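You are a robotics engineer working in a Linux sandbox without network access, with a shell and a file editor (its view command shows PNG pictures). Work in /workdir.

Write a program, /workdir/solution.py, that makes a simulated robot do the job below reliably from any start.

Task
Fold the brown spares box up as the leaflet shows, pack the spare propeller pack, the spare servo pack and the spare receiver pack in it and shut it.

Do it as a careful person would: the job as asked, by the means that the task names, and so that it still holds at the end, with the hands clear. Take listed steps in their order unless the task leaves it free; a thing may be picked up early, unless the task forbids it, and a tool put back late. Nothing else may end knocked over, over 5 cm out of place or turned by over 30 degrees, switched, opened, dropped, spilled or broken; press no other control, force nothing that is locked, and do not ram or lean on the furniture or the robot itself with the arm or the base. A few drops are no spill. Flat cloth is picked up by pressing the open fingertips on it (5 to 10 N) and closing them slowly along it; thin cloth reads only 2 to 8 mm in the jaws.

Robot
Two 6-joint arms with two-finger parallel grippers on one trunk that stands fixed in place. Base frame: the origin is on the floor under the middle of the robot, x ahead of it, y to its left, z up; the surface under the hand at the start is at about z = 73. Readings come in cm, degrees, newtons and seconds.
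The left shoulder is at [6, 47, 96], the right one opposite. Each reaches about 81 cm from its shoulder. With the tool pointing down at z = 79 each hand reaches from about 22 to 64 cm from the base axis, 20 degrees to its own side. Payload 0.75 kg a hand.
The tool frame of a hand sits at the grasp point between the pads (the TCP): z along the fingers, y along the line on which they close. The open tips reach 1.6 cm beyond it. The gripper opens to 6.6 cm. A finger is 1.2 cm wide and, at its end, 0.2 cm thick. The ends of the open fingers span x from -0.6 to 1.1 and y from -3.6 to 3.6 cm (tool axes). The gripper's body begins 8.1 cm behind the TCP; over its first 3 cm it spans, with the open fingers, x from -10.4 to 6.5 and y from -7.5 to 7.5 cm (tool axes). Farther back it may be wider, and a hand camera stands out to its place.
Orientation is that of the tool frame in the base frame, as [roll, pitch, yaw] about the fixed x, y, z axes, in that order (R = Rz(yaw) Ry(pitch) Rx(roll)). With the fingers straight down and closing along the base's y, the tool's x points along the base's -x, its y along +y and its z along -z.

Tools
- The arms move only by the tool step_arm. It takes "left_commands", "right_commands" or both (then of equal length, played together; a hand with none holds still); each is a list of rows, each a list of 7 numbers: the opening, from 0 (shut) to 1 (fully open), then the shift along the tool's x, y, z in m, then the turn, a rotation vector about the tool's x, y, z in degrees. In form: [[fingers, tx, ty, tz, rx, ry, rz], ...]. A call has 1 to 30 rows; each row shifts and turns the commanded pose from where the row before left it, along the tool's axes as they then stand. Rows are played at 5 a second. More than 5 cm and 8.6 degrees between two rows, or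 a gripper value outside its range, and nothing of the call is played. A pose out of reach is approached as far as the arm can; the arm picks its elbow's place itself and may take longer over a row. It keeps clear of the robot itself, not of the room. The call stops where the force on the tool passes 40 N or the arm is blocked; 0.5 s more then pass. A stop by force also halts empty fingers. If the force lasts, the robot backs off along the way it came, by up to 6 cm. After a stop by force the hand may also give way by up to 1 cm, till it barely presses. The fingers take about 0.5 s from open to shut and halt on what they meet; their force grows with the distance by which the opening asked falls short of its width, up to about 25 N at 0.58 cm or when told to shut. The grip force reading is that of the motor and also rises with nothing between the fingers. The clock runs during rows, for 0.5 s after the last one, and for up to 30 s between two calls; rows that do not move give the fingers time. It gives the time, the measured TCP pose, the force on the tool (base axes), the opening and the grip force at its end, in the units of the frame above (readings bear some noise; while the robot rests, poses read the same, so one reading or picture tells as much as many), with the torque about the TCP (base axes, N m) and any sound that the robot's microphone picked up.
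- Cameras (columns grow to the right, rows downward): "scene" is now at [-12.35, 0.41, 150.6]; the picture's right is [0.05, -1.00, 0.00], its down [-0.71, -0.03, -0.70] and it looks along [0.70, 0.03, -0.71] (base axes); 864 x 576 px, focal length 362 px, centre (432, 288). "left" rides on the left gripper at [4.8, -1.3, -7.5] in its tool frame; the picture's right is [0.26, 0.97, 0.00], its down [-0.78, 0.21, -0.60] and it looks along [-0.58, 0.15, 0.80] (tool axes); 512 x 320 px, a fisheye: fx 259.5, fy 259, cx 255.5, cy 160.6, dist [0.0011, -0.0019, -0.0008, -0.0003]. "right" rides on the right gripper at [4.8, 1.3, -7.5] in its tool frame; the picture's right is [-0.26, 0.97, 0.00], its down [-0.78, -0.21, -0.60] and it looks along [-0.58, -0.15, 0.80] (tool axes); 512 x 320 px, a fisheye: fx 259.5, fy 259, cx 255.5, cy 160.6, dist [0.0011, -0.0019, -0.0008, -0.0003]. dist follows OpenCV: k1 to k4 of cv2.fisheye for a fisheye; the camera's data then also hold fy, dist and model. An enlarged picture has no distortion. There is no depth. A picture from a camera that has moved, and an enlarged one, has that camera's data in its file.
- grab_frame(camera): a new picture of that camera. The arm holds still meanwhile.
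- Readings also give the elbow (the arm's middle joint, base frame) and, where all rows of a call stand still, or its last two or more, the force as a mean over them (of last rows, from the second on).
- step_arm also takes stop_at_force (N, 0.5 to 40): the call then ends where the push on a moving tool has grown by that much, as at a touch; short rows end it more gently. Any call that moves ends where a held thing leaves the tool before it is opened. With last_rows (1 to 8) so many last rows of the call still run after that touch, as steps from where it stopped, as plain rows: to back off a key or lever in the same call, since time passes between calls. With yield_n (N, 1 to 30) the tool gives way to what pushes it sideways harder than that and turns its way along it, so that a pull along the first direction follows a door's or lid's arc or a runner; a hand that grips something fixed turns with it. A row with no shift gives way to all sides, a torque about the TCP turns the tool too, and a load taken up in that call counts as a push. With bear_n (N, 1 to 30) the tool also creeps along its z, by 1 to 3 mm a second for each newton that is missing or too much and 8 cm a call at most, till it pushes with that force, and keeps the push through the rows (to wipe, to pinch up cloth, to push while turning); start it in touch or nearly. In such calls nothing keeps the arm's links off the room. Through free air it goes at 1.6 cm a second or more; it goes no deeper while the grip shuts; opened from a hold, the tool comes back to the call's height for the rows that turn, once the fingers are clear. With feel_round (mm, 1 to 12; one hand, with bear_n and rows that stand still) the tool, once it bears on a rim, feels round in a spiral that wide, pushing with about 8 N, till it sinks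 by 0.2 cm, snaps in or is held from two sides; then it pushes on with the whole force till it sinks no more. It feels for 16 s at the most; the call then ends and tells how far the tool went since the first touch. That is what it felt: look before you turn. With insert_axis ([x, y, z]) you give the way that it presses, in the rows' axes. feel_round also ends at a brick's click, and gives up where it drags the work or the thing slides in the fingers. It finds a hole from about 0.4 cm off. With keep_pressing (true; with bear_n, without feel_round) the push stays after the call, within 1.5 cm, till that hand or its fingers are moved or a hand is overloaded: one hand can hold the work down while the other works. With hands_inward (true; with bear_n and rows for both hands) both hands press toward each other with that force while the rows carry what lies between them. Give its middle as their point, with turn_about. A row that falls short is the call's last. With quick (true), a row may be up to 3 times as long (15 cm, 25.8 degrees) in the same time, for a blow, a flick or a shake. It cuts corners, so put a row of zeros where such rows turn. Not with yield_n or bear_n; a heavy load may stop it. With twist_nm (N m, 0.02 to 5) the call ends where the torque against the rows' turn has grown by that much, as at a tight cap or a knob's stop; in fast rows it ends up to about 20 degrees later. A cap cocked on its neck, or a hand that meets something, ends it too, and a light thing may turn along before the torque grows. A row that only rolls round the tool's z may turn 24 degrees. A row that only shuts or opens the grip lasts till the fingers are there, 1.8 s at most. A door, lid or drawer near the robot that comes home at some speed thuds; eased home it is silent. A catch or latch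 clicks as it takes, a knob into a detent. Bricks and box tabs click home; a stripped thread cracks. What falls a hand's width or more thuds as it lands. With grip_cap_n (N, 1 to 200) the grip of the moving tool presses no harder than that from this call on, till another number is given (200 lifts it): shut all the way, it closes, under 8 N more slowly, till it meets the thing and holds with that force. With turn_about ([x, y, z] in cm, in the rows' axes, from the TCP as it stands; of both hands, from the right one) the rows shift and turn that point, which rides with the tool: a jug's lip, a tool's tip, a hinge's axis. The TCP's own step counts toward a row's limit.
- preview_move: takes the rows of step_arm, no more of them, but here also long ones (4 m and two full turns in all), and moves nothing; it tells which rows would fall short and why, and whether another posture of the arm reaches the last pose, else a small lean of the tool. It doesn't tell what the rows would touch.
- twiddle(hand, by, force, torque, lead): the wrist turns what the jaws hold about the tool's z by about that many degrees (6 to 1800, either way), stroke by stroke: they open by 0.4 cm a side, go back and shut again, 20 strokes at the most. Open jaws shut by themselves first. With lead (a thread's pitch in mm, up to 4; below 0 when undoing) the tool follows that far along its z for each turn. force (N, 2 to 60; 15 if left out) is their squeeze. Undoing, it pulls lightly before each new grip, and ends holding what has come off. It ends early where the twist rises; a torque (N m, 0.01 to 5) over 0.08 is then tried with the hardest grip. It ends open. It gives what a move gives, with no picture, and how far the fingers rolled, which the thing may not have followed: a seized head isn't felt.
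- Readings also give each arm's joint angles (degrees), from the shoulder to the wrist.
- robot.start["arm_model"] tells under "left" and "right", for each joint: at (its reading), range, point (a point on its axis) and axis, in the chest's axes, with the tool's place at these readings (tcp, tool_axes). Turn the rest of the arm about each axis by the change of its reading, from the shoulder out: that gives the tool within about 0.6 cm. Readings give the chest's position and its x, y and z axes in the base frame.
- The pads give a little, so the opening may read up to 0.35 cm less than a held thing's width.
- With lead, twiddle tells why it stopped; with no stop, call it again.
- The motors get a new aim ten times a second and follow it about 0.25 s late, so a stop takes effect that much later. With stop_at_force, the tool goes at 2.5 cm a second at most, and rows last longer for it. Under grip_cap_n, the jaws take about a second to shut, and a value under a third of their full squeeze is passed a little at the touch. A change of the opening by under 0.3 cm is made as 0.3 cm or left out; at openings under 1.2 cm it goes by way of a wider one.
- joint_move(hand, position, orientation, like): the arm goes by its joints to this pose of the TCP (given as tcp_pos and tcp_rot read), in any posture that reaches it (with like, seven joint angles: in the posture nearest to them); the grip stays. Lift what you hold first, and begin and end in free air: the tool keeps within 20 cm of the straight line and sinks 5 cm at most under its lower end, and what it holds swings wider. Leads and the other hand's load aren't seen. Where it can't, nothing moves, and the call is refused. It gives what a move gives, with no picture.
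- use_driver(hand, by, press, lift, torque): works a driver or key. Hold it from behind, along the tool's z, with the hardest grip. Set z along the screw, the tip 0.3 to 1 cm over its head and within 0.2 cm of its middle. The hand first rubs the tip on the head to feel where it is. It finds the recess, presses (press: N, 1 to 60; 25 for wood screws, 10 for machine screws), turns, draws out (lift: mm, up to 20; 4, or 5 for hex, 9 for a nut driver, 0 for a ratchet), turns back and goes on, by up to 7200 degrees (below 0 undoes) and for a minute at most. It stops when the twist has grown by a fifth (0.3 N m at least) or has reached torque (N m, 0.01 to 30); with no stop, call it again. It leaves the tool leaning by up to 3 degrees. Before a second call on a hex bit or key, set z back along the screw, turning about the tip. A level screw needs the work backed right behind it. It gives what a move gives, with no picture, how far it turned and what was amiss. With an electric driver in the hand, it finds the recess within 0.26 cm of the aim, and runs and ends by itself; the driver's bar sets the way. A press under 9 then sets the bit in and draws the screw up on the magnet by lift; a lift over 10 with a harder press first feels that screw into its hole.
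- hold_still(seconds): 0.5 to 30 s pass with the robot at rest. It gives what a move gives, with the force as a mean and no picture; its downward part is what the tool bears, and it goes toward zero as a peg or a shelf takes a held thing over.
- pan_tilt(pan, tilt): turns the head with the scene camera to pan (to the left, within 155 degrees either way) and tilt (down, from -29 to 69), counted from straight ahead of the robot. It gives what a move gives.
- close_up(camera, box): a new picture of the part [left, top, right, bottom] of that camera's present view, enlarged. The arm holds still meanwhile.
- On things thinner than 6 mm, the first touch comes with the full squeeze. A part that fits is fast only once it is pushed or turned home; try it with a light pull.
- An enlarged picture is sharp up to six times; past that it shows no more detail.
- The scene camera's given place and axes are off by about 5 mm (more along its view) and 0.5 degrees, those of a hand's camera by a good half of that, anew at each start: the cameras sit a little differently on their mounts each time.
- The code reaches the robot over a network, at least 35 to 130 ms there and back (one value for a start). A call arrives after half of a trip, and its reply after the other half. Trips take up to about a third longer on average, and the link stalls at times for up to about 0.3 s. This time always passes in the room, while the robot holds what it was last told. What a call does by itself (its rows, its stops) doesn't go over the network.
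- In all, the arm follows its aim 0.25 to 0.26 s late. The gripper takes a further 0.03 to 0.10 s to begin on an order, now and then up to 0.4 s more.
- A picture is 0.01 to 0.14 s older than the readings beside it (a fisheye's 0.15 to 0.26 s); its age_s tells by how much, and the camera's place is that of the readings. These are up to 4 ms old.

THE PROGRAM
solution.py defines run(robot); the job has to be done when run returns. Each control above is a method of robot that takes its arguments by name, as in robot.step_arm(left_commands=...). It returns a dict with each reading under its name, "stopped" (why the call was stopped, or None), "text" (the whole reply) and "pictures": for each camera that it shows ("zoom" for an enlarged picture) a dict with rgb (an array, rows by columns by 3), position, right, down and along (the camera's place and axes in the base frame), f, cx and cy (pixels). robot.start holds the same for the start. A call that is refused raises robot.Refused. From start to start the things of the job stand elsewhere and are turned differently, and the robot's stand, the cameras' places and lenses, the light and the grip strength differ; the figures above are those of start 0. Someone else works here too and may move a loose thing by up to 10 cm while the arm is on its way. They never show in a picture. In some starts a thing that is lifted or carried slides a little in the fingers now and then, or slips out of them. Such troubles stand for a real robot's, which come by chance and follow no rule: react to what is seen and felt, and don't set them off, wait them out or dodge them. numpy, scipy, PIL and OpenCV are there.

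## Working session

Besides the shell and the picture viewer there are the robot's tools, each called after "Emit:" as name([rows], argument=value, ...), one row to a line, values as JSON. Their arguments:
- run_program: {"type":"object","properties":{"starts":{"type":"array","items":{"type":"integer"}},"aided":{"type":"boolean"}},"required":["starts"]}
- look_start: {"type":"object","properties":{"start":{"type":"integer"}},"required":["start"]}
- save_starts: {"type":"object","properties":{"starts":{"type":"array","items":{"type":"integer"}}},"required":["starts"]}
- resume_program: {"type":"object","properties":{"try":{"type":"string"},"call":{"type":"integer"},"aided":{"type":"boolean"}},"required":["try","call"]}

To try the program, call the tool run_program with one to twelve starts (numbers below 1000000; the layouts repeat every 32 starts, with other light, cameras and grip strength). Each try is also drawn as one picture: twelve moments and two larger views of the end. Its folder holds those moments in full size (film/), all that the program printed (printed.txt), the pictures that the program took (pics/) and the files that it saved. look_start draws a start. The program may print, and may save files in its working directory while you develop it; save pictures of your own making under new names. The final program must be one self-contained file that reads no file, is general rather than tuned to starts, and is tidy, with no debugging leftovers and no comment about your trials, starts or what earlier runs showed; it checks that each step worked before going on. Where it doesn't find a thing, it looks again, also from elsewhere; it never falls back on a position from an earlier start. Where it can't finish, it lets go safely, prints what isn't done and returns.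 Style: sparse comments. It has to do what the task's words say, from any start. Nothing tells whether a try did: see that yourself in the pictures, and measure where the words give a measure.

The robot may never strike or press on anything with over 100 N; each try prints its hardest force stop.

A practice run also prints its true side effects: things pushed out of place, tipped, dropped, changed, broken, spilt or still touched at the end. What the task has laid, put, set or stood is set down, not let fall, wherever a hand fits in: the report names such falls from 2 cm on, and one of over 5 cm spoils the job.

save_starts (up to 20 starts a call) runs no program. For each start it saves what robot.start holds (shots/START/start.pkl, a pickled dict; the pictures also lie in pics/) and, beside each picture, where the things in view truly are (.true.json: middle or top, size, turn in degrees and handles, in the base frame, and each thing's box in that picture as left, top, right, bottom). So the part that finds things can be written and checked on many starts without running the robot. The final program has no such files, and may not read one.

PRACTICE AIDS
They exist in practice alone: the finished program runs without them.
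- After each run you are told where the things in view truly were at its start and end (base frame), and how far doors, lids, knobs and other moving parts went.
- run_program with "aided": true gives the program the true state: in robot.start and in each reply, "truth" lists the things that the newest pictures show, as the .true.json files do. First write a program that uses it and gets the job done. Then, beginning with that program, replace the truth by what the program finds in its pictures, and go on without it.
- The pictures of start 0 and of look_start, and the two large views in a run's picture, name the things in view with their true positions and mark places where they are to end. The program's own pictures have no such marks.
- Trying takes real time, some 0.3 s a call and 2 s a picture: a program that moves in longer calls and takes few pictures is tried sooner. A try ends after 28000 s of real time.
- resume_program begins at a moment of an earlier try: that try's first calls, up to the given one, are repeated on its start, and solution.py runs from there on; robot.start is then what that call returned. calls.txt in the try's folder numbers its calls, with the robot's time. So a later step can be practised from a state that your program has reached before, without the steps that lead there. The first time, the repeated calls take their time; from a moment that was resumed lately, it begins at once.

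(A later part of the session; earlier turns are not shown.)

```bash
cd /workdir; cat src/e_job.py src/f_fold.py
```

```text
LOOKS = ((0, 90, -110), (40, 50, -55), (50, 95, 0), (25, 130, 55), (45, 115, 120), (5, 90, 10), (45, 60, 60), (35, 115, -70), (15, 45, 130))
REACH = 55.5


def within_reach(h, tip, R):
    """The same fingertip place, with the tool leaning toward the shoulder as far as that takes."""
    axis = np.cross(tip - h.chain.s, UP)
    for lean in range(0, 60, 2):
        S = spin(axis, lean) @ R
        if np.linalg.norm(tip - S[:, 2] * (HAND + TIP[2]) - h.chain.s) < REACH:
            break
    return dict(tip=tip, R=S)


def apart(pose, other):
    return np.linalg.norm(pose[:2] - other[:2]) + 20 * abs(wrap(np.radians(pose[2] - other[2])))


class Job:
    def __init__(self, robot):
        self.rig, self.box, self.table = Rig(robot, robot.start), Box(), None
        self.packs = [Pack('servo', (6, 4.5, 2), 0), Pack('receiver', (7, 4.5, 2), 2), Pack('propeller', (13.5, 4, 1.8), 1)]
        self.scene = self.holding = None

    def rest(self, *hands):
        for h in hands or self.rig.hands:
            self.rig.jump(h, np.array([28, 43. * h.side, 101]), tool(-UP, [0, 1, 0]))

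    def travel(self, h, tip, R):
        """Comes down to a hovering pose from above everything."""
        self.rig.jump(h, **within_reach(h, tip * [1, 1, 0] + (TABLE + 22) * UP, R))
        self.rig.go(h, [within_reach(h, tip, R)])

    def withdraw(self):
        """Lets go, and backs both hands off."""
        rig, self.holding = self.rig, None
        rig.sync()
        rig.move(*[[dict(grip=min(1, h.gap / OPEN + .3)), dict(rows=4)] for h in rig.hands])
        for h in rig.hands:
            for way in (-5 * h.R[:, 2], 7 * UP):
                try:
                    if h.tip[2] < TABLE + 24:
                        rig.go(h, [dict(within_reach(h, h.tip + way, h.R), speed=6)])
                except Stuck:
                    rig.sync()
        self.rest()

    def zoom(self, X):
        picture = self.scene
        v = (X @ self.rig.flip - picture['position']) @ np.c_[picture['right'], picture['down'], picture['along']]
        uv = v[:, :2] / v[:, 2:] * picture['f'] + [picture['cx'], picture['cy']]
        half = max(50, (np.ptp(uv, axis=0) / [3, 2]).max() + 8) * np.array([1.5, 1])
        middle = np.clip((uv.min(0) + uv.max(0)) / 2, half, picture['rgb'].shape[1::-1] - half)
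        frame = np.clip(np.r_[middle - half, middle + half], 0, picture['rgb'].shape[1::-1] * 2).astype(int).tolist()
        return View(self.rig, self.rig.call('close_up', camera='scene', box=frame)['pictures']['zoom'])

    def overview(self):
        return self.zoom(block((22, 72), (-54, 54), [TABLE]))

    def view_from(self, h):
        return View(self.rig, self.rig.call('grab_frame', camera=h.name)['pictures'][h.name], h)

    def look(self, *hands, scans=()):
        """Updates the box's pose and creases; each scan is a crease and the range of angles it may have."""
        box = self.box
        for attempt in range(3):
            if attempt == 2:
                self.withdraw()
            if attempt:
                box.sweep(self.overview())
            X = np.vstack(corners(box.shape()) + [X for name, _, high in scans for X in corners(shape_of(box.pose, {**box.angles, name: high}))])
            views = [self.zoom(X)] + [self.view_from(h) for h in hands if attempt < 2]
            box.fit(views, (2, 1, .5), False)
            for scan in scans:
                box.scan(views, *scan)
            if box.fit(views) > .5:
                if attempt == 2:
                    raise Stuck('the box was lost from sight')
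                return
        raise Stuck('the box is not to be seen')

    def approach(self, *stations):
        """Sends hands to their stations, and looks from there."""
        pose = self.box.pose
        for h, station in stations:
            self.rig.jump(h, **station)
        self.look(*(h for h, _ in stations))
        if apart(pose, self.box.pose) > 2.5:
            raise Stuck('the box has moved')
        return self.box.frame()

    def survey(self):
        rig, box = self.rig, self.box
        rig.call('pan_tilt', pan=0, tilt=55)
        self.rest()
        self.scene = rig.call('grab_frame', camera='scene')['pictures']['scene']
        box.sweep(self.overview())
        if np.cos(np.radians(box.pose[2])) > 0:
            self.rig = Rig(rig.robot, rig.last, rig.flip[1, 1] > 0)
            box.pose = box.pose * [1, -1, -1] + [0, 0, 180]
        box.pose[2] %= 360
        self.look()

    def map_table(self):
        self.table = Table(self.overview(), np.array([self.box.pose] + [pack.pose for pack in self.packs]))

    def calibrate(self):
        """Looks at the flat blank from many sides, to learn where the hands and the cameras truly are."""
        rig, box = self.rig, self.box
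        self.look()
        found = list(box.found)
        for h in rig.hands:
            rig.go(h, [dict(grip=1)])
            aim = box.frame()[0](0, 4 - 10 * h.side)
            aim[:2] = np.clip(aim[:2], (38, -14), (42, 14)) * [1, 0] + [0, h.side * np.clip(aim[1] * h.side, 7, 16)]
            for lean, heading, roll in LOOKS:
                R = tool(tan(lean) * rz(-np.radians(heading) * h.side)[:, 0] - UP, [0, 1, 0])
                R = R @ rz(np.radians(roll) * h.side - h.joints(aim - 16 * R[:, 2], R)[5])
                rig.jump(h, **within_reach(h, aim + R @ [3, 0, -16], R))
                rig.call('hold_still', seconds=.5)
                edges = register(box.shape(), self.view_from(h))
                if edges:
                    found.append(edges)
                    if sum(e.view.hand is h for e in found) in (1, 3):
                        adjust(rig, box, found)
            self.rest(h)
        error = adjust(rig, box, found)
        rig.sync()
        pose = box.pose
        self.look()
        return error < .06 and apart(pose, box.pose) < .4 and all(sum(e.view.hand is h for e in found) >= 5 for h in rig.hands)


PIN = 19
FAR_SIDE, BACK_PLACE, LID_PLACE = np.array([37, 2.5, 180]), np.array([36.5, 2, 180]), np.array([37.5, 3, 180])


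def side_place(job, s):
    table = job.table
    return np.array([max(43.5, table.near + 15.4), np.clip((table.left + table.right) / 2 + 9, 3, 6), 180]) if s > 0 else FAR_SIDE


def drag(job, goal):
    """Slides the blank under two fingertips."""
    rig, box = job.rig, job.box
    A, B = rig.hands
    spots = {A: (0, -4), B: (0, 20)}

    def stance(h, pose, z):
        G = rz(np.radians(pose[2]))
        return within_reach(h, np.array([*pose[:2], TABLE + z]) + G @ [*spots[h], 0], tool(G[:, 1] * h.side * tan(20) - UP, -h.side * G[:, 0]))
    for _ in range(4):
        if apart(box.pose, goal) < 1.5:
            return
        job.approach(*((h, stance(h, box.pose, 11)) for h in (B, A)))
        rig.move(*[[dict(stance(h, box.pose, 1.5), grip=0), dict(stance(h, box.pose, .3), speed=3), dict(force=-7 * UP), dict(rows=2)] for h in (A, B)])
        paths = {h: [] for h in (A, B)}
        for share in np.linspace(0, 1, int(apart(box.pose, goal)) + 4)[1:]:
            for h, path in paths.items():
                push = stance(h, goal, .3)['tip'] - h.tip
                path.append(dict(stance(h, box.pose + (goal - box.pose) * share, .3), force=-7 * UP + min(6, 3 * len(path) + 3) * push / max(1, np.linalg.norm(push))))
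        rig.move(*[path + [dict(rows=2)] for path in paths.values()])
        rig.move(*[[dict(force=NONE), within_reach(h, h.tip + 11 * UP, h.R)] for h in (A, B)])
        box.pose = goal
        job.look()
    raise Stuck('the blank does not slide')


def pin_station(box, y, x=0):
    P, ex, ey = box.frame()
    return dict(tip=P(x, y, 10), R=tool(-ey * .9 - UP, ex))


def pin(job, y, force):
    P, B = job.box.frame()[0], job.rig.B
    job.rig.go(B, [dict(tip=P(0, y, 1.7), grip=0), dict(tip=P(0, y, .4), speed=3), dict(force=-5 * UP), dict(rows=1)])
    job.rig.go(B, [dict(tip=B.at, force=-force * UP)])


def unpin(job):
    return [dict(force=NONE), dict(tip=job.rig.B.tip + 10 * UP + 3 * job.box.frame()[2])]


def fold_side(job, s):
    """Breaks the crease by a lift at the cut edge, then sweeps the side far over, as it springs back."""
    rig, box = job.rig, job.box
    A, B = rig.hands
    drag(job, side_place(job, s))
    P, ex, ey = box.frame()
    y, width, push = -4.5, 4.75, 17

    def at(x, z, **more):
        R = tool(-s * ex * tan(12) + ey * tan(12 if s > 0 else 20) - UP, ex - s * ey * tan(13))
        return dict(tip=P(s * x, y, z), R=R, finger=s, **more)

    def where():
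        p = A.finger(s) - P(0, 0)
        return s * p @ ex, p[2]
    P, ex, ey = job.approach((A, at(14.4, 10)), (B, pin_station(box, -.5, s)))
    out = s * ex
    rig.move([dict(grip=1), at(14.4, 1.5), at(14.4, .1, speed=3), dict(force=-6 * UP), dict(rows=2)],
             [dict(tip=P(s, -.5, 1.5), grip=0), dict(tip=P(s, -.5, .4), speed=3), dict(force=-6 * UP), dict(rows=2)])
    floor = where()[1]
    rig.move([at(13.2, floor, force=-7 * UP, speed=3), dict(force=-push * out - 6 * UP, rows=5), dict(rows=2)],
             [dict(tip=B.at, force=-PIN * UP, rows=3), dict(force=-PIN * UP + .65 * push * out, rows=5)])
    edge = where()[0]
    note(job, 'edge', floor, edge, A.felt, B.felt)

    def lift(a):
        sn, cs = sincos(min(a, 30))
        return at(edge - width * (1 - cs), floor + width * sincos(a)[0], force=-push * out + UP * min(a / 12, 1) * ((7 - push * sn) / cs + 4), speed=3)
    aim = 25
    rig.move([lift(a) for a in (0, 6, 12, 18, aim)] + [dict(rows=1)])
    for _ in range(5):
        angle = np.degrees(np.arcsin(np.clip((where()[1] - floor) / width, -1, 1)))
        if angle > 28:
            break
        aim += max(3, .7 * (31 - angle))
        rig.move([lift(aim), dict(rows=1)])
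    note(job, 'lift', angle, aim, where())
    rig.move([dict(force=NONE), at(14.4, 2.4, speed=5), at(14.3, floor, speed=4), dict(force=-5 * UP)],
             [dict(force=-PIN * UP, rows=6), dict(force=NONE), dict(tip=P(s, -.5, 1.5)), dict(tip=P(0, 3, 1.5)), dict(tip=P(0, 3, .4), speed=4), dict(force=-PIN * UP)])

    def sweep(a):
        sn, cs = sincos(a)
        z = np.interp(a, [15, 45, 75], [0, 2, 3.2]) if a < 78 else 3.3 * sn
        x = width * cs - (width * sn - z) * tan(12) if a < 78 else 3.3 * cs
        force = -out * np.interp(a, [15, 45, 75, 135], [13, 10, 8, 7]) + UP * np.interp(a, [15, 25, 45, 75, 135], [0, 6, 2, -1, -9])
        return at(edge + .5 - width + x, floor + z, grip=np.interp(a, [60, 90], [1, .6]), force=force, speed=3)
    rig.move([at(13, floor, speed=3), dict(force=-12 * out - 4 * UP)], [dict(force=-PIN * UP + 4 * out)])
    for angles in ((15, 22, 30), (45, 60), (75, 90, 105), (120, 133)):
        rig.move([sweep(a) for a in angles] + [dict(rows=1)])
    rig.move([dict(rows=4)])
    z = where()[1]
    for _ in range(11):
        rig.move([dict(force=A.force - 1.3 * UP, tip=A.tip - .05 * UP - .04 * out), dict(rows=1)])
        if z - where()[1] > .45:
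            break
    note(job, 'pressed', z, where(), A.felt, peek=A)
    rig.move([dict(sweep(120), force=-3 * out), dict(sweep(100), force=NONE), at(10.5, 4, speed=4, grip=.8), at(11, 12)], [dict(force=-PIN * UP)])
    rig.move([], unpin(job))
    box.angles['side', s] = 86
    for ear in ('front ear', 'back ear'):
        box.angles[ear, s] = -10
    job.look(A, scans=[(('side', s), 0, 108), (('front ear', s), -45, 15), (('back ear', s), -45, 15)])


def twist_ear(job, h, name, s):
    """Grips an ear from above, turns it right back onto its side, and lets it spring out to square."""
    rig, box = job.rig, job.box
    P, ex, ey = box.frame()
    end, start, top = (-1 if name == 'front ear' else 1), box.angles[name, s], 160
    reach = 4.5 if end < 0 else 4.2

    def pose(a, back=0, **more):
        up = spin(-s * ey, 91) @ ex * s
        flap = spin(end * s * up, a) @ ey * end
        return dict(tip=P(8.65 * s, 8.82 * end, .15) + up * (2.7 + back) + flap * reach, R=tool(-up, np.cross(up, flap) * flip), **more)
    rolls = {}
    for flip in (1, -1):
        middle = pose((top - 10) / 2)
        rolls[flip] = abs(h.joints(middle['tip'], middle['R'])[5])
    flip = min(rolls, key=rolls.get)
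    P, ex, ey = job.approach((h, pose(start, 8)))
    rig.go(h, [dict(grip=.7), pose(start, speed=6), dict(grip=0, rows=3), dict(rows=2)])
    if h.gap < .08:
        raise Stuck(f'the {name} is not in the jaws')
    rig.go(h, [pose(a) for a in np.linspace(start, top, 15)[1:]] + [dict(rows=1)])
    note(job, 'ear', h.gap, h.felt, peek=h)
    rig.call('hold_still', seconds=3)
    rig.go(h, [pose(a) for a in np.linspace(top, 90, 6)[1:]] + [dict(grip=.3), dict(rows=2), pose(90, 8)])
    box.angles[name, s] = 90
    job.look(h, scans=[((name, s), -20, 130)])


def fold_front_ear(job, s):
    drag(job, FAR_SIDE)
    job.approach((job.rig.B, pin_station(job.box, 11.5)))
    pin(job, 11.5, 15)
    twist_ear(job, job.rig.A, 'front ear', s)
    job.rig.move([], unpin(job))


def lift_front(job):
    """Bends the inner wall's end off the table, so that a finger can get under it."""
    rig, box = job.rig, job.box
    A, B = rig.hands
    P, ex, ey = box.frame()
    length, push = 9.5, 13

    def at(y, z, **more):
        return dict(tip=P(0, y, z), R=tool(ey * tan(11) - UP, -ey), finger=1, **more)
    P, ex, ey = job.approach((A, at(-20.2, 11)), (B, pin_station(box, 3)))
    pin(job, 3, PIN)
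    rig.move([dict(grip=1), at(-20.2, 1.5), at(-20.2, .1, speed=3), dict(force=-6 * UP), dict(rows=2)])
    floor = A.finger(1)[2] - TABLE
    rig.move([at(-18.7, floor, force=4 * ey - 5 * UP, speed=3), dict(force=push * ey - 5 * UP, rows=4), dict(rows=2)],
             [dict(rows=3), dict(force=-PIN * UP - .3 * push * ey, rows=4)])
    edge = (A.finger(1) - P(0, 0)) @ ey

    def lift(a):
        sn, cs = sincos(a)
        return at(edge + length * (1 - cs), floor + length * sn, force=push * (ey * cs - UP * sn) + min(a / 15, 1) * 5.5 * (UP * cs + ey * sn), speed=4)
    rig.move([lift(a) for a in (0, 5, 10, 15, 20)] + [dict(rows=1)])
    note(job, 'front lift', floor, edge, A.finger(1)[2] - TABLE, A.felt, peek=A)
    rig.move([dict(force=NONE), at(-20.5, 5.5), at(-20.5, 11)], [dict(force=-PIN * UP)])
    rig.move([], unpin(job))
    job.look(A, scans=[('inner', 0, 40)])


def raise_front(job):
    rig, box = job.rig, job.box
    A, B = rig.hands
    P, ex, ey = box.frame()

    def at(y, z, lean, gap, fy=0, fz=0, speed=4):
        return dict(tip=P(0, y, z), R=tool(ey * tan(lean) - UP, -ey), finger=1, grip=gap / OPEN, force=fy * ey + fz * UP, speed=speed)

    def held(a, b, push):
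        (sa, ca), (sb, cb) = sincos(a), sincos(b)
        return at(-9.15 - 4.7 * ca - 2.8 * cb + .3 * cb, 4.7 * sa + 2.8 * sb - .1, 89 - b, 0, push * sa, push * ca, 6)
    P, ex, ey = job.approach((A, at(-20.3, 10, 34, OPEN)), (B, pin_station(box, 5)))
    pin(job, 5, 11)
    rig.move([dict(grip=1), at(-20.2, 1.3, 34, OPEN, speed=8), at(-20.2, 0, 34, OPEN, 0, -3, 3), dict(rows=1)])
    z = A.finger(1)[2] - TABLE + .15
    rig.move([at(y, z, 34, OPEN, speed=3) for y in (-20.2, -17.4)])
    rig.move([at(-16.8, .6, 34, 5, 4, 3), at(-16, 1.5, 34, 3.5, 4, 3), at(-15.5, 2, 34, 2, 4, 3), dict(rows=1), at(-15.5, 2.2, 34, 0, 3, 3), dict(rows=3)])
    note(job, 'scoop', z, A.gap, A.felt, peek=A)
    if not .08 < A.gap < 1.2:
        raise Stuck('the inner wall is not in the jaws')
    for rows in (((15, 55, 5), (30, 60, 6), (45, 70, 6)), ((60, 78, 6), (72, 88, 5), (82, 100, 4))):
        rig.move([held(*row) for row in rows] + [dict(rows=2)])
    note(job, 'raised', A.gap, A.felt, peek=A)
    rig.move([dict(rows=8), at(-10.5, 6.8, 4, 2, 2), at(-12.9, 6.2, 19, 4), at(-16.7, 5.6, 29, 6, speed=6), at(-20, 11, 35, 6, speed=10)])
    rig.move([], unpin(job))
    box.angles.update(front=47, top=20, inner=35)
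    job.look(A, scans=[('inner', 0, 80)])


def roll_front(job):
    """Rolls the inner wall over the ears, pinches it home, and presses its tabs into their slots."""
    rig, box = job.rig, job.box
    A, B = rig.hands
    P, ex, ey = box.frame()

    def at(y, z, lean, gap, fy=0, fz=0, speed=4):
        return dict(tip=P(0, y, z), R=tool(ey * tan(lean) - UP, -ey), finger=-1, grip=gap / OPEN, force=fy * ey + fz * UP, speed=speed)
    P, ex, ey = job.approach((A, at(-19.2, 12.5, 40, 4)), (B, pin_station(box, 5)))
    pin(job, 5, 11)
    rig.move([at(-19.2, 12.5, 40, 4), at(-19.2, 6, 41, 4, speed=10), at(-15.7, 5.8, 41, 4, speed=8)])
    rig.move([at(*row) for row in ((-12.7, 7.05, 41, 4, 3, 1), (-10.2, 7.55, 41, 4, 3, 0), (-8.5, 7.05, 37, 4.2, 3, -2))])
    rig.move([at(*row) for row in ((-7.5, 6, 26, 4.2, 3, -4), (-6.9, 4.7, 15, 4.3, 2, -6), (-6.35, 3.35, 4, 4.1, 2, -7), (-6, 2.2, -1, 3.7, 0, -6),
                                   (-6.2, 1.3, -1, 3.3, 0, -5), (-6.8, 1.1, -1, 2.6, 0, -3), (-7.5, 1.2, -1, 1.9), (-8.2, 1.4, -1, 1.2, 0, 1),
                                   (-8.5, 1.5, -1, 0, 0, 1))] + [dict(rows=2)])
    rig.clicks = 0
    for _ in range(4):
        rig.move([dict(rows=4)])
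        if A.gap < 1:
            break
    note(job, 'pinched', A.gap, A.felt, peek=A)
    for force in (16, 20, 23, 26, 26, 28):
        if rig.clicks >= 2:
            break
        rig.move([dict(force=-force * UP), dict(rows=3)])
    note(job, 'pressed', force, rig.clicks, A.gap, A.felt, A.at[2] - TABLE)
    rig.move([dict(force=NONE), dict(grip=.4), dict(rows=4), dict(tip=A.tip + 10 * UP)], [dict(rows=14)] + unpin(job))
    box.angles.update(front=89, top=82, inner=99)
    job.look(A)
```

```bash
cd /workdir; cat src/g_back.py src/h_pack.py; cat dev/r2.py dev/dbg2.py dev/mk2.sh
```

```text
def hold_tray(job, x=0):
    """Takes the doubled front wall in hand A, at x along it."""
    rig, A = job.rig, job.rig.A
    if job.holding == x and .6 < A.gap < 1.3:
        return
    P, ex, ey = job.box.frame()

    def at(z, **more):
        return dict(tip=P(x, -8.8, z), R=tool(-UP - ex * x * .05, -ey), **more)
    release_tray(job)
    P, ex, ey = job.approach((A, at(11)))
    rig.move([dict(grip=.5), at(6), at(1.9, speed=6), dict(grip=0, rows=2), dict(force=-3 * UP, rows=3)])
    if not .6 < A.gap < 1.3:
        raise Stuck('the front wall is not in the jaws')
    job.holding = x


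def release_tray(job):
    A = job.rig.A
    if job.holding is not None:
        job.holding = None
        job.rig.move([dict(force=NONE), dict(grip=.4), dict(rows=4), dict(tip=A.tip + 9 * UP)])
        job.look()


def carry(job, goal, x=0):
    rig, box, A = job.rig, job.box, job.rig.A
    for _ in range(4):
        if apart(box.pose, goal) < 1.2:
            return hold_tray(job, x)
        hold_tray(job)
        G = rz(np.radians(goal[2] - box.pose[2]))
        tip = np.array([*goal[:2], TABLE]) + G @ (A.tip - box.frame()[0](0, 0))
        rig.move([dict(tip=A.tip + .7 * UP, force=NONE), dict(tip=tip + .7 * UP, R=G @ A.R, speed=5), dict(tip=tip), dict(force=-3 * UP), dict(rows=1)])
        box.pose = goal
        job.look()
    raise Stuck('the tray does not follow the hand')


def fold_back_ear(job, s):
    carry(job, BACK_PLACE, -5.5 if s > 0 else 3)
    twist_ear(job, job.rig.B, 'back ear', s)


def lid_axes(box, angle):
    S = spin(box.frame()[1], angle)
    return S @ box.frame()[2], S[:, 2]


def lid_slope(box):
    """The slope of the line from the back wall's foot to the end of the lid."""
    return box.angles['back'] + box.angles['lid'] * .79


def fold_back_wall(job):
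    """Tips the tray to get a finger under the lid's end, and swings the lid up under tension."""
    rig, box = job.rig, job.box
    A, B = rig.hands
    carry(job, BACK_PLACE)
    P, ex, ey = box.frame()

    def under(y, z, gap=OPEN, **more):
        return dict(tip=P(0, y, z), R=tool(-ey * tan(35) - UP, -ey), finger=-1, grip=gap / OPEN, **more)

    def lifted(b, gap):
        sn, cs = sincos(b)
        return under(9.15 + 23.1 * cs, 23.1 * sn, gap, speed=8)

    def held(b, back=0, gap=0, **more):
        d, n = lid_axes(box, min(b, 55 + b / 3))
        return dict(tip=P(0, 9.15, .15) + lid_axes(box, b)[0] * (23.3 + back), R=tool(-d, n), grip=gap / OPEN, **more)
    P, ex, ey = job.approach((B, under(36.2, 9)))
    rig.move([], [under(36.2, 1, speed=6), dict(rows=1)])
    flat, S = dict(tip=A.tip, R=A.R), spin(ex, 16)
    rig.move([dict(force=NONE), dict(tip=P(0, -9.3) + S @ (A.tip - P(0, -9.3)), R=S @ A.R), dict(rows=1)])
    rig.move([], [under(32.4, 1, speed=5)])
    rig.move([dict(rows=2), dict(flat, rows=6), dict(force=-5 * UP)], [lifted(b, OPEN) for b in (10, 20)])
    rig.move([], [lifted(b, gap) for b, gap in ((30, 5), (40, 3), (50, 1.5))] + [held(55), dict(rows=3)])
    note(job, 'lid', B.gap, B.felt, peek=B)
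    if B.gap < .08:
        raise Stuck('the lid is not in the jaws')
    rig.move([], [held(b, force=2 * lid_axes(box, b)[0]) for b in (65, 75, 85, 93, 102)] + [dict(rows=1)])
    note(job, 'up', B.gap, B.felt, peek=B)
    rig.move([], [dict(rows=15)] + [held(b, force=NONE) for b in (90, 78, 65, 52, 44)] + [held(42, 0, 4), dict(rows=2), held(42, 7, 4)])
    box.angles.update(back=32, lid=2)
    job.look(scans=[('back', 0, 60)])


def fold_wing(job, s, top=156):
    """Lifts the lid by the wing, and turns the wing back onto it."""
    rig, box, B = job.rig, job.box, job.rig.B
    carry(job, LID_PLACE)
    P, ex, ey = box.frame()
    rest = lid_slope(box)

    def pose(b, a, back=0, **more):
        d = lid_axes(box, b + (b - rest) / 4)[0]
        hinge = P(8.25 * s, 9.15, .15) + 4.7 * lid_axes(box, b)[0] + np.interp(b, [48, 63], [12, 13.8]) * d
        tilt = np.interp(a, [50, 150], [8, 42]) if b > 55 else -4
        S, (d2, n2) = spin(-s * d, a), lid_axes(box, 70)
        return dict(tip=hinge + S @ (s * ex * 2.8) + back * d2, R=S @ tool(-d2 - s * ex * tan(tilt), -s * n2), **more)
    P, ex, ey = job.approach((B, pose(rest, 0, 10)))
    rig.move([dict(force=-7 * UP)], [dict(grip=1)] + [pose(b, 0, speed=6) for b in (rest, 48, 56)] + [pose(63, 0, speed=6, grip=.4), dict(grip=0, rows=2), dict(rows=2)])
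    note(job, 'wing', B.gap, B.felt, peek=B)
    if B.gap < .08:
        raise Stuck('the wing is not in the jaws')
    rig.move([], [pose(63, a) for a in np.linspace(0, top, 13)[1:]] + [dict(rows=1)])
    note(job, 'turned', B.gap, B.felt, peek=B)
    rig.call('hold_still', seconds=3)
    rig.move([], [pose(63, a) for a in np.linspace(top, top - 55, 5)[1:]] + [dict(grip=.4), dict(rows=2), pose(63, top - 55, 8)])
    box.angles['wing', s] = 88
    job.look(B, scans=[('back', 20, 60), (('wing', s), 0, 120)])


def fold_flap(job, top=102):
    rig, box, B = job.rig, job.box, job.rig.B
    carry(job, LID_PLACE)
    P, ex, ey = box.frame()
    slope, start = lid_slope(box), max(0, box.angles['flap'])

    def pose(a, back=0, gap=0, **more):
        d, n = lid_axes(box, slope + a)
        return dict(tip=P(0, 9.15, .15) + lid_axes(box, slope)[0] * 22 + d * (1.1 + back), R=tool(-d, n), grip=gap / OPEN, **more)
    P, ex, ey = job.approach((B, pose(start, 8)))
    rig.move([dict(force=-7 * UP)], [pose(start, 8, OPEN), pose(start, 0, OPEN, speed=6), pose(start, rows=4), dict(rows=2)])
    if B.gap < .08:
        raise Stuck('the flap is not in the jaws')
    rig.move([], [pose(a, force=2 * lid_axes(box, slope)[0]) for a in np.linspace(start, top, 8)[1:]] + [dict(rows=1)])
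    note(job, 'flap', B.gap, B.felt, peek=B)
    rig.move([], [dict(rows=5)] + [pose(a, force=NONE) for a in (85, 70, 55)] + [pose(50, 0, 4), dict(rows=2), pose(50, 8, 4)])
    box.angles['flap'] = 52
    job.look(B, scans=[('back', 20, 60), ('flap', 0, 90)])


SEATS = {'servo': (3.3, -3, 90), 'receiver': (-3.3, -3, 90), 'propeller': (0, 4.6, 0)}


def distance_to(mask):
    return cv2.distanceTransform((mask == 0).astype(np.uint8), cv2.DIST_L2, 5) * CELL


def footprint(things, margin):
    mask = np.zeros(GRID.shape[:2], np.uint8)
    for X in things:
        fill(mask, cv2.convexHull(X[:, :2].astype(np.float32))[:, 0], GRID[0, 0])
    return distance_to(mask) <= margin


def cells(X):
    k = np.clip(np.round((X[..., :2] - GRID[0, 0]) / CELL).astype(int), 0, np.array(GRID.shape[:2]) - 1)
    return k[..., 0], k[..., 1]


def hand_for(job, pack):
    return min(job.rig.hands, key=lambda h: np.linalg.norm(pack.pose[:2] - h.chain.s[:2]))


def find_pack(job, pack):
    """Looks with the head, then with the arms out of the way, then with each hand over its half of the table."""
    rig = job.rig
    if pack.find(job.overview()):
        return
    job.rest()
    if pack.find(job.overview()):
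        return
    for h in rig.hands:
        for x, y in ((38, 22), (34, 38), (48, 30)):
            rig.jump(h, **within_reach(h, np.array([x, y * h.side, TABLE + 26]), tool(-UP, [0, 1, 0])))
            if pack.find(job.view_from(h)) or pack.find(job.overview()):
                return
        job.rest(h)
    raise Stuck(f'the {pack.name} pack is not to be seen')


def room(job, h, tip, R):
    """How far the open hand stays from the card and from the leaflet."""
    X = tip + (np.vstack([block(np.linspace(-4, 2, 3), np.linspace(-7.5, 7.5, 7), (-7.3, -11)), block(np.linspace(-11, 6.5, 8), (-2.5, 2.5), (-7, -14)),
                          block((-2, 2), (-5.5, 5.5), (-2, -5))]) - TIP) @ R.T
    rim = points(job.box.shape(), RIM_PANEL, RIM[:, 0])
    foot = GRID[job.table.leaflet]
    leaflet = np.linalg.norm((X[:, :2] - (X[:, 2:] - TABLE) * [.2, 0])[:, None] - foot[::7], axis=2).min(initial=9)
    return min(np.linalg.norm(X[:, None] - rim[::3], axis=2).min(), leaflet, X[:, 0].min() - 14.3, 3)


def grasps(h, tip, yaw):
    """The two upright tool turns that close across a pack lying at this yaw, if the wrist allows them."""
    turns = [tool(-UP, s * rz(np.radians(yaw))[:, 1]) for s in (1, -1)]
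    return sorted((R for R in turns if abs(h.joints(tip, R)[5]) < 2.95), key=lambda R: abs(h.joints(tip, R)[5]))


def pull_closer(job, h, pack):
    rig, (c, _) = job.rig, pack.axes()
    way = (h.chain.s - c) * [1, 1, 0]
    goal = c + unit(way * [1, .5, 0]) * (np.linalg.norm(way) - 51)
    R = within_reach(h, c + 2 * UP, tool(-UP, np.cross(way, UP)))['R']
    rig.jump(h, **within_reach(h, c + 12 * UP, R))
    if not pack.find(job.view_from(h)) or np.linalg.norm(pack.axes()[0] - c) > 2:
        return
    c, top = pack.axes()[0], pack.size[2] * UP
    rig.go(h, [dict(grip=0), dict(tip=c + top + 1.5 * UP, R=R), dict(tip=c + top, speed=3), dict(force=-4 * UP), dict(rows=1),
               dict(tip=goal + top, speed=4), dict(force=NONE), dict(tip=goal + 14 * UP)])


def pick(job, pack):
    """Takes the pack in the nearer hand, and returns that hand."""
    rig = job.rig
    find_pack(job, pack)
    for _ in range(6):
        h, (c, _) = hand_for(job, pack), pack.axes()
        if np.linalg.norm((c - h.chain.s)[:2]) > 56.5:
            pull_closer(job, h, pack)
            find_pack(job, pack)
            continue
        R = max(grasps(h, c + UP, pack.pose[2]), key=lambda R: room(job, h, c + UP, R))
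        job.travel(h, c + 11 * UP, R)
        rig.go(h, [dict(grip=1, rows=2), dict(rows=1)])
        before = pack.pose
        if not pack.find(job.view_from(h)):
            find_pack(job, pack)
        c, axes = pack.axes()
        if np.linalg.norm(before[:2] - c[:2]) > 2.5 or abs(axes[:, 1] @ R[:, 1]) < .9 or np.linalg.norm((h.tip - c)[:2]) > 3:
            continue
        R = tool(-UP, axes[:, 1] * np.sign(axes[:, 1] @ R[:, 1]))
        floor = CARD * in_tray(job, pack)
        rig.go(h, [dict(tip=c + 4 * UP, R=R), dict(tip=c + (floor + .6) * UP, speed=5), dict(grip=0, rows=3), dict(rows=2)])
        note(job, 'grip', pack.name, h.gap, h.felt)
        if holds(h, pack):
            return h
        rig.go(h, [dict(grip=1), dict(rows=3), dict(tip=c + 11 * UP)])
        find_pack(job, pack)
    raise Stuck(f'the {pack.name} pack does not come into the jaws')


def holds(h, pack):
    return abs(h.gap - pack.size[1] + .1) < .5


def set_down(job, h, pack, spot, yaw, height, floor=0):
    """Carries the pack at that height to the spot, and opens once it bears on something."""
    rig, start, R0 = job.rig, h.tip, h.R
    R = min(grasps(h, spot + UP, yaw), key=lambda R: abs(h.joints(spot + UP, R)[5] - h.q[5]) / 20 - room(job, h, spot + 2 * UP, R))
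    turn = h.joints(spot + UP, R)[5] - h.q[5] - (h.joints(spot + UP, R)[0] - h.q[0])
    path = [within_reach(h, start + height * UP, R0)]
    for share in np.linspace(0, 1, 7)[1:]:
        path.append(within_reach(h, start + (spot + .6 * UP - start) * share + height * UP, R0 @ rz(turn * share)))
    rig.go(h, path)
    if holds(h, pack):
        rig.go(h, [dict(tip=spot + (floor + 2.2) * UP, R=R, speed=7), dict(tip=spot + (floor + .6) * UP, force=-2 * UP, speed=3), dict(rows=1)])
    note(job, 'set', h.gap, h.felt, h.at - h.tip)
    rig.go(h, [dict(grip=min(1, (pack.size[1] + 1.2) / OPEN), rows=2), dict(rows=3), dict(force=NONE), dict(tip=h.tip + 5 * UP, speed=6) if h.tip[2] < TABLE + 5 else dict(rows=1),
               within_reach(h, spot + max(11, height + 1) * UP, R)])


def work_area(job, margin):
    """What the blank and the fingers will sweep."""
    near, start = side_place(job, 1), job.box.pose
    path = [a + (b - a) * share for a, b in ((start, near), (near, FAR_SIDE)) for share in np.linspace(0, 1, 9)] + [BACK_PLACE]
    area = footprint([X for pose in path for X in corners(shape_of(pose, {}))], margin)
    for pose, x, y in ((near, (13, 16), (-7, -2)), (FAR_SIDE, (-16, -13), (-7, -2)), (FAR_SIDE, (-2, 2), (-23, -19)), (BACK_PLACE, (-2, 2), (34, 38.5))):
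        area |= footprint([block(x, y, [0]) @ rz(np.radians(pose[2])).T + [*pose[:2], 0]], margin)
    return area


def in_the_way(job, pack, margin=1.4):
    return (work_area(job, margin) & footprint([pack.corners()], 0)).any()


def parking_place(job, pack):
    """The nearest free place within reach, with wide margins if the table allows them."""
    h = hand_for(job, pack)
    spots = GRID[::2, ::2].reshape(-1, 2)
    spots = spots[(np.linalg.norm(spots - h.chain.s[:2], axis=1) < 55.5) & (spots[:, 0] > max(27, job.table.near + 2))]
    others = [other.corners() for other in job.packs if other is not pack]
    for margin in (1.8, 1, .4):
        taken = work_area(job, margin) | footprint(others, 1.5 + margin) | (distance_to(job.table.leaflet) < 4 + 2 * margin)
        clear, options = distance_to(taken | (distance_to(job.table.top) > 1.8 - margin)), []
        for yaw in (pack.pose[2], 0, 45, 90, 135):
            rim = (block(np.linspace(-.5, .5, 9), (-.5, 0, .5), [0]) * pack.size) @ rz(np.radians(yaw)).T
            gap = clear[cells(spots[:, None] + rim[:, :2])].min(1)
            cost = np.linalg.norm(spots - pack.pose[:2], axis=1) - 12 * np.minimum(gap, 2) + 100 * (gap == 0)
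            options.append((cost.min(), *spots[cost.argmin()], yaw))
        cost, *pose = min(options)
        if cost < 60:
            return np.array(pose)
    raise Stuck(f'there is no room for the {pack.name} pack')


def park(job, pack):
    x, y, yaw = parking_place(job, pack)
    h = pick(job, pack)
    set_down(job, h, pack, np.array([x, y, TABLE]), yaw, 3)
    job.rest(h)
    find_pack(job, pack)


def in_tray(job, pack):
    P, ex, ey = job.box.frame()
    return bool((np.abs((pack.corners() - P(0, .2)) @ np.c_[ex, ey]) < 8.7).all())


def stow(job, pack):
    carry(job, LID_PLACE) if apart(job.box.pose, LID_PLACE) > 3 else None
    release_tray(job)
    job.rest()
    h = pick(job, pack)
    job.look()
    x, y, yaw = SEATS[pack.name]
    P, _, ey = job.box.frame()
    over_lid = (h.tip - P(0, 0)) @ ey > 9
    set_down(job, h, pack, P(x, y), job.box.pose[2] + yaw, np.vstack(corners(job.box.shape()))[:, 2].max() - TABLE + 2.5 if over_lid else 6.5, CARD)
    job.rest(h)
    job.look()
    find_pack(job, pack)


def shut_lid(job):
    """B tips the lid over while A backs the tray; then B backs it while A steers the flap in behind the front wall."""
    rig, box = job.rig, job.box
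    A, B = rig.hands
    P, ex, ey = box.frame()

    def back(y, z, lean, fy=0, fz=0, speed=6):
        return dict(tip=P(0, y, z), R=tool(-ey * tan(lean) - UP, -ey), grip=0, force=fy * ey + fz * UP, speed=speed)

    def on_lid(phi, lean):
        sn, cs = sincos(phi)
        return back(9.05 - 5 * cs + .3 * sn, 4.85 + 5 * sn + .3 * cs, lean, -5 * sn, -6 * cs, 4)

    def front(y, z, fy=0, fz=0, speed=3, pitch=47, gap=2.9):
        return dict(tip=P(0, y, z), R=tool(ey * tan(pitch) - UP, -ey), grip=gap / OPEN, finger=1, force=fy * ey + fz * UP, speed=speed)

    def opening():
        return np.degrees(np.arcsin((corners(box.shape())[NAMES.index('flap')][0, 2] - TABLE - 4.85) / 17.3))
    P, ex, ey = job.approach((A, front(-15, 11)), (B, back(38, 22, 78)))
    rig.move([front(-11.6, 3.3, speed=8, gap=0), front(-10, 3.3, gap=0)], [back(38, 22, 78), back(37, 9.2, 78, speed=10), back(25, 9.2, 78, speed=8)])
    rig.move([dict(rows=6), front(-9.7, 3.3, 2, gap=0)], [back(17.7, 11.2, 78), back(12.7, 11.2, 76), back(9.3, 10.2, 72, -3), dict(rows=1)])
    rig.move([], [on_lid(phi, lean) for phi, lean in ((80, 65), (65, 52), (50, 40), (35, 25), (27, 18))] + [dict(rows=1)])
    rig.move([front(-12, 4, gap=0), front(-16, 8.5, speed=8), front(-15, 13.5, speed=8)])
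    aim = 27
    box.angles.update(back=88, lid=66)
    for _ in range(4):
        job.look(A, scans=[('lid', 45, 84)])
        note(job, 'opening', opening(), B.felt)
        if abs(opening() - 20) < 2:
            break
        aim += .8 * (20 - opening())
        rig.move([], [on_lid(aim, 18), dict(rows=1)])
    P, ex, ey = box.frame()
    rig.move([front(-9.5, 12.5, speed=6), front(-9.5, 9.25, 0, -1), front(-9.3, 8.55, 1, -2), dict(rows=1)])
    note(job, 'A on', A.felt, peek=A)
    rig.move([], [dict(force=NONE), dict(tip=B.tip + 1.5 * UP), back(10.8, 7, 30), back(10.7, 4, 40), back(9.2, 3.8, 40, -2, speed=3), dict(rows=1)])
    for row in ((-8.7, 7.95, 2, -2), (-8.1, 7.15, 4, -2), (-8, 6.05, 4, -2), (-8.2, 5.15, 3, -3)):
        rig.move([front(*row), dict(rows=1)], [back(9.2, 3.8, 40, min(-2, -row[2])), dict(rows=1)])
        note(job, 'tuck', A.felt, peek=A)
    rig.move([front(-8.7, 5.5), front(-10.6, 7.5), front(-10.6, 9.5, gap=0, pitch=20), front(-5.9, 8.5, gap=0, pitch=20)], [back(9.5, 3.8, 40, -1)])
    rig.move([front(-5.9, 5.1, 0, -3, 3, 20, 0), dict(rows=2), front(-5.9, 5.1, 0, -6, 3, 20, 0), dict(rows=3)])
    note(job, 'down', A.felt, A.at[2] - TABLE, peek=A)
    rig.move([dict(force=NONE), dict(tip=A.tip + 10 * UP - 5 * ey)], [dict(force=NONE), back(12, 4, 40), back(16, 12, 40)])
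    box.angles.update(back=88, lid=92, flap=85)
    job.rest()
    job.look(scans=[('lid', 60, 96)])


STEPS = [(fold_side, 1), (fold_side, -1), (fold_front_ear, 1), (fold_front_ear, -1), (lift_front,), (raise_front,), (roll_front,), (fold_back_ear, 1), (fold_back_ear, -1),
         (fold_back_wall,), (fold_wing, 1), (fold_wing, -1), (fold_flap,), (stow, 0), (stow, 1), (stow, 2), (shut_lid,)]


def prepare(robot):
    job = Job(robot)
    job.survey()
    ok = job.calibrate()
    print('cal', ok, fmt(job.rig.A.fix[6:12]), fmt(job.rig.B.fix[6:12]))
    for pack in job.packs:
        find_pack(job, pack)
    job.map_table()
    print('table', job.table.near, job.table.left, job.table.right, GRID[job.table.leaflet][:, 0].min(initial=99), [fmt(p.pose) for p in job.packs])
    for pack in job.packs:
        if in_the_way(job, pack):
            park(job, pack)
    keep(job, 'parked')
    return job


def steps_from(job, first, last=99):
    for k, (step, *args) in list(enumerate(STEPS))[first:last + 1]:
        try:
            step(job, *([job.packs[args[0]]] if step is stow else args))
        except Stuck as e:
            print('STUCK', step.__name__, e)
            job.zoom(np.vstack(corners(job.box.shape())))
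            return
        keep(job, f'{k} {step.__name__}')


import pickle
SHORT = {'right side': ('side', 1), 'left side': ('side', -1), 'right front ear': ('front ear', 1), 'left front ear': ('front ear', -1), 'front wall': 'front', 'wall top': 'top',
         'inner wall': 'inner', 'right back ear': ('back ear', 1), 'left back ear': ('back ear', -1), 'back wall': 'back', 'lid': 'lid', 'right lid wing': ('wing', 1),
         'left lid wing': ('wing', -1), 'lid flap': 'flap'}
ABBR = dict(zip(SHORT.values(), 'rs ls rfe lfe fw top iw rbe lbe bw lid rw lw flap'.split()))
TRUE, SEEN, SAID, DRY, CALLS, VIEWS = {}, {}, {}, False, [0], []
np.set_printoptions(suppress=True, precision=1, linewidth=200)
_call, _look, _view = Rig.call, Job.look, View.__init__


def fmt(v):
    if isinstance(v, (tuple, list, np.ndarray)):
        return '[' + ' '.join(f'{x:.1f}'.replace('.0', '').replace('-0 ', '0 ') if abs(x) < 5 or not isinstance(v, np.ndarray) else f'{x:.0f}' for x in v) + ']'
    return f'{v:.2f}' if isinstance(v, float) else str(v)


def call(self, control, **k):
    CALLS[0] += 1
    reply = _call(self, control, **k)
    TRUE.update({x['name']: x for x in reply.get('truth', [])})
    odd = [l for l in reply['text'].splitlines() if l.startswith(('heard', 'stopped')) or 'out of reach' in l]
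    if odd or reply['stopped']:
        print(f'  >>{CALLS[0]}', (reply['stopped'] or '')[:110], *[l[:110] for l in odd if not l.startswith('stopped')])
    return reply


def true_angles(job):
    m = int(job.rig.flip[1, 1])
    return {(v if isinstance(v, str) else (v[0], v[1] * m)): TRUE['brown spares box ' + k]['now'] for k, v in SHORT.items() if 'brown spares box ' + k in TRUE}


def true_pose(job):
    b = TRUE['brown spares box']
    p = np.array([*b['centre'][:2], b['yaw']])
    return p if job.rig.flip[1, 1] > 0 else p * [1, -1, -1] + [0, 0, 180]


def note(job, label, *values, peek=None):
    s = ''
    if peek and TRUE and PEEK:
        job.rig.call('grab_frame', camera=peek.name)
        now = true_angles(job)
        s = ' '.join(f'{ABBR[k]}={a:.0f}' for k, a in now.items() if abs(a - SEEN.get(k, 0)) > 2.5)
        SEEN.update(now)
    print(f' {CALLS[0]} {label}', *map(fmt, values), s)


def view(self, rig, picture, hand=None):
    _view(self, rig, picture, hand)
    self.saved = dict(picture=picture, hand=hand and hand.side, reply={k: v for k, v in rig.last.items() if k not in ('pictures', 'truth')}, call=CALLS[0])


def look(self, *hands, scans=()):
    box = self.box
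    before = dict(pose=box.pose.copy(), angles=dict(box.angles))
    try:
        _look(self, *hands, scans=scans)
    finally:
        if not DRY:
            q = sum((np.abs(e.errors(box.shape())) < .17).sum() for e in box.found) / max(40, sum(len(e.seen) for e in box.found))
            true = true_angles(self) if TRUE else box.angles
            d = (box.pose - true_pose(self) + 180) % 360 - 180 if TRUE else NONE
            s = ' '.join(f'{ABBR[k]}={a:.0f}' + (f'({box.angles[k] - a:+.0f})' if abs(box.angles[k] - a) > 1.5 else '') for k, a in true.items()
                         if abs(a - SAID.get(k, (0, 0))[0]) > 2.5 or abs(box.angles[k] - a - SAID.get(k, (0, 0))[1]) > 3 or k in [x[0] for x in scans])
            SAID.update({k: (a, box.angles[k] - a) for k, a in true.items() if ' ' + ABBR[k] + '=' in ' ' + s})
            SEEN.update(true)
            if s or np.abs(d - SAID.get('d', 9)).max() > .45 or apart(box.pose, SAID.get('pose', NONE)) > 1 or q < .7:
                print(f' {CALLS[0]} look {box.pose[0]:.1f},{box.pose[1]:.1f},{box.pose[2]:.0f} e{fmt(d)} q{q:.2f}', s)
                SAID.update(d=d, pose=box.pose)
            with open('looks.pkl', 'ab') as f:
                pickle.dump(dict(call=CALLS[0], before=before, scans=scans, views=[e.view.saved for e in box.found], true=true, pose=box.pose, angles=dict(box.angles),
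                                 true_pose=box.pose - d, fix=(self.rig.head, self.rig.A.fix, self.rig.B.fix), flip=self.rig.flip), f)


def keep(job, name):
    """State for a resumed run."""
    state = dict(fix=(job.rig.head, job.rig.A.fix, job.rig.B.fix), flip=job.rig.flip, pose=job.box.pose, angles=job.box.angles, table=job.table and vars(job.table),
                 packs=[p.pose for p in job.packs], scene=job.scene, hands=[{k: getattr(h, k) for k in ('q', 'cmd', 'tip', 'R', 'lead', 'force', 'grip')} for h in job.rig.hands],
                 calls=CALLS[0], extra={k: v for k, v in vars(job).items() if k not in ('rig', 'box', 'table', 'packs', 'scene')})
    pickle.dump(state, open(f'state_{CALLS[0]}.pkl', 'wb'))
    print(f'== {name} @{CALLS[0]}')


def resume(robot, blob):
    import base64, zlib
    state = pickle.loads(zlib.decompress(base64.b85decode(blob)))
    job = Job(robot)
    job.rig = rig = Rig(robot, robot.start, state['flip'][1, 1] < 0)
    rig.head, rig.A.fix, rig.B.fix = state['fix']
    rig.sync()
    for h, saved in zip(rig.hands, state['hands']):
        vars(h).update(saved)
    job.box.pose, job.box.angles, job.scene, CALLS[0] = state['pose'], state['angles'], state['scene'], state['calls']
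    job.scene['rgb'] = np.zeros((576, 864, 3), np.uint8)
    job.table = Table.__new__(Table)
    vars(job.table).update(state['table'])
    vars(job).update(state['extra'])
    for p, pose in zip(job.packs, state['packs']):
        p.pose = pose
    return job


PEEK = True
Rig.call, Job.look, View.__init__ = call, look, view
#!/bin/bash
# mk2.sh RUNFILE [state.pkl]: dev build with debugging hooks
cd /workdir; cat src/[a-y]_*.py dev/dbg2.py > solution.py
if [ -n "$2" ]; then python3 - "$2" >> solution.py <<'P'
import sys, pickle, zlib, base64
s = pickle.load(open(sys.argv[1], 'rb')); s['scene'] = {k: v for k, v in s['scene'].items() if k != 'rgb'}
print('\nBLOB =', repr(base64.b85encode(zlib.compress(pickle.dumps(s))).decode()))
P
fi
cat $1 >> solution.py; python3 -m py_compile solution.py
```

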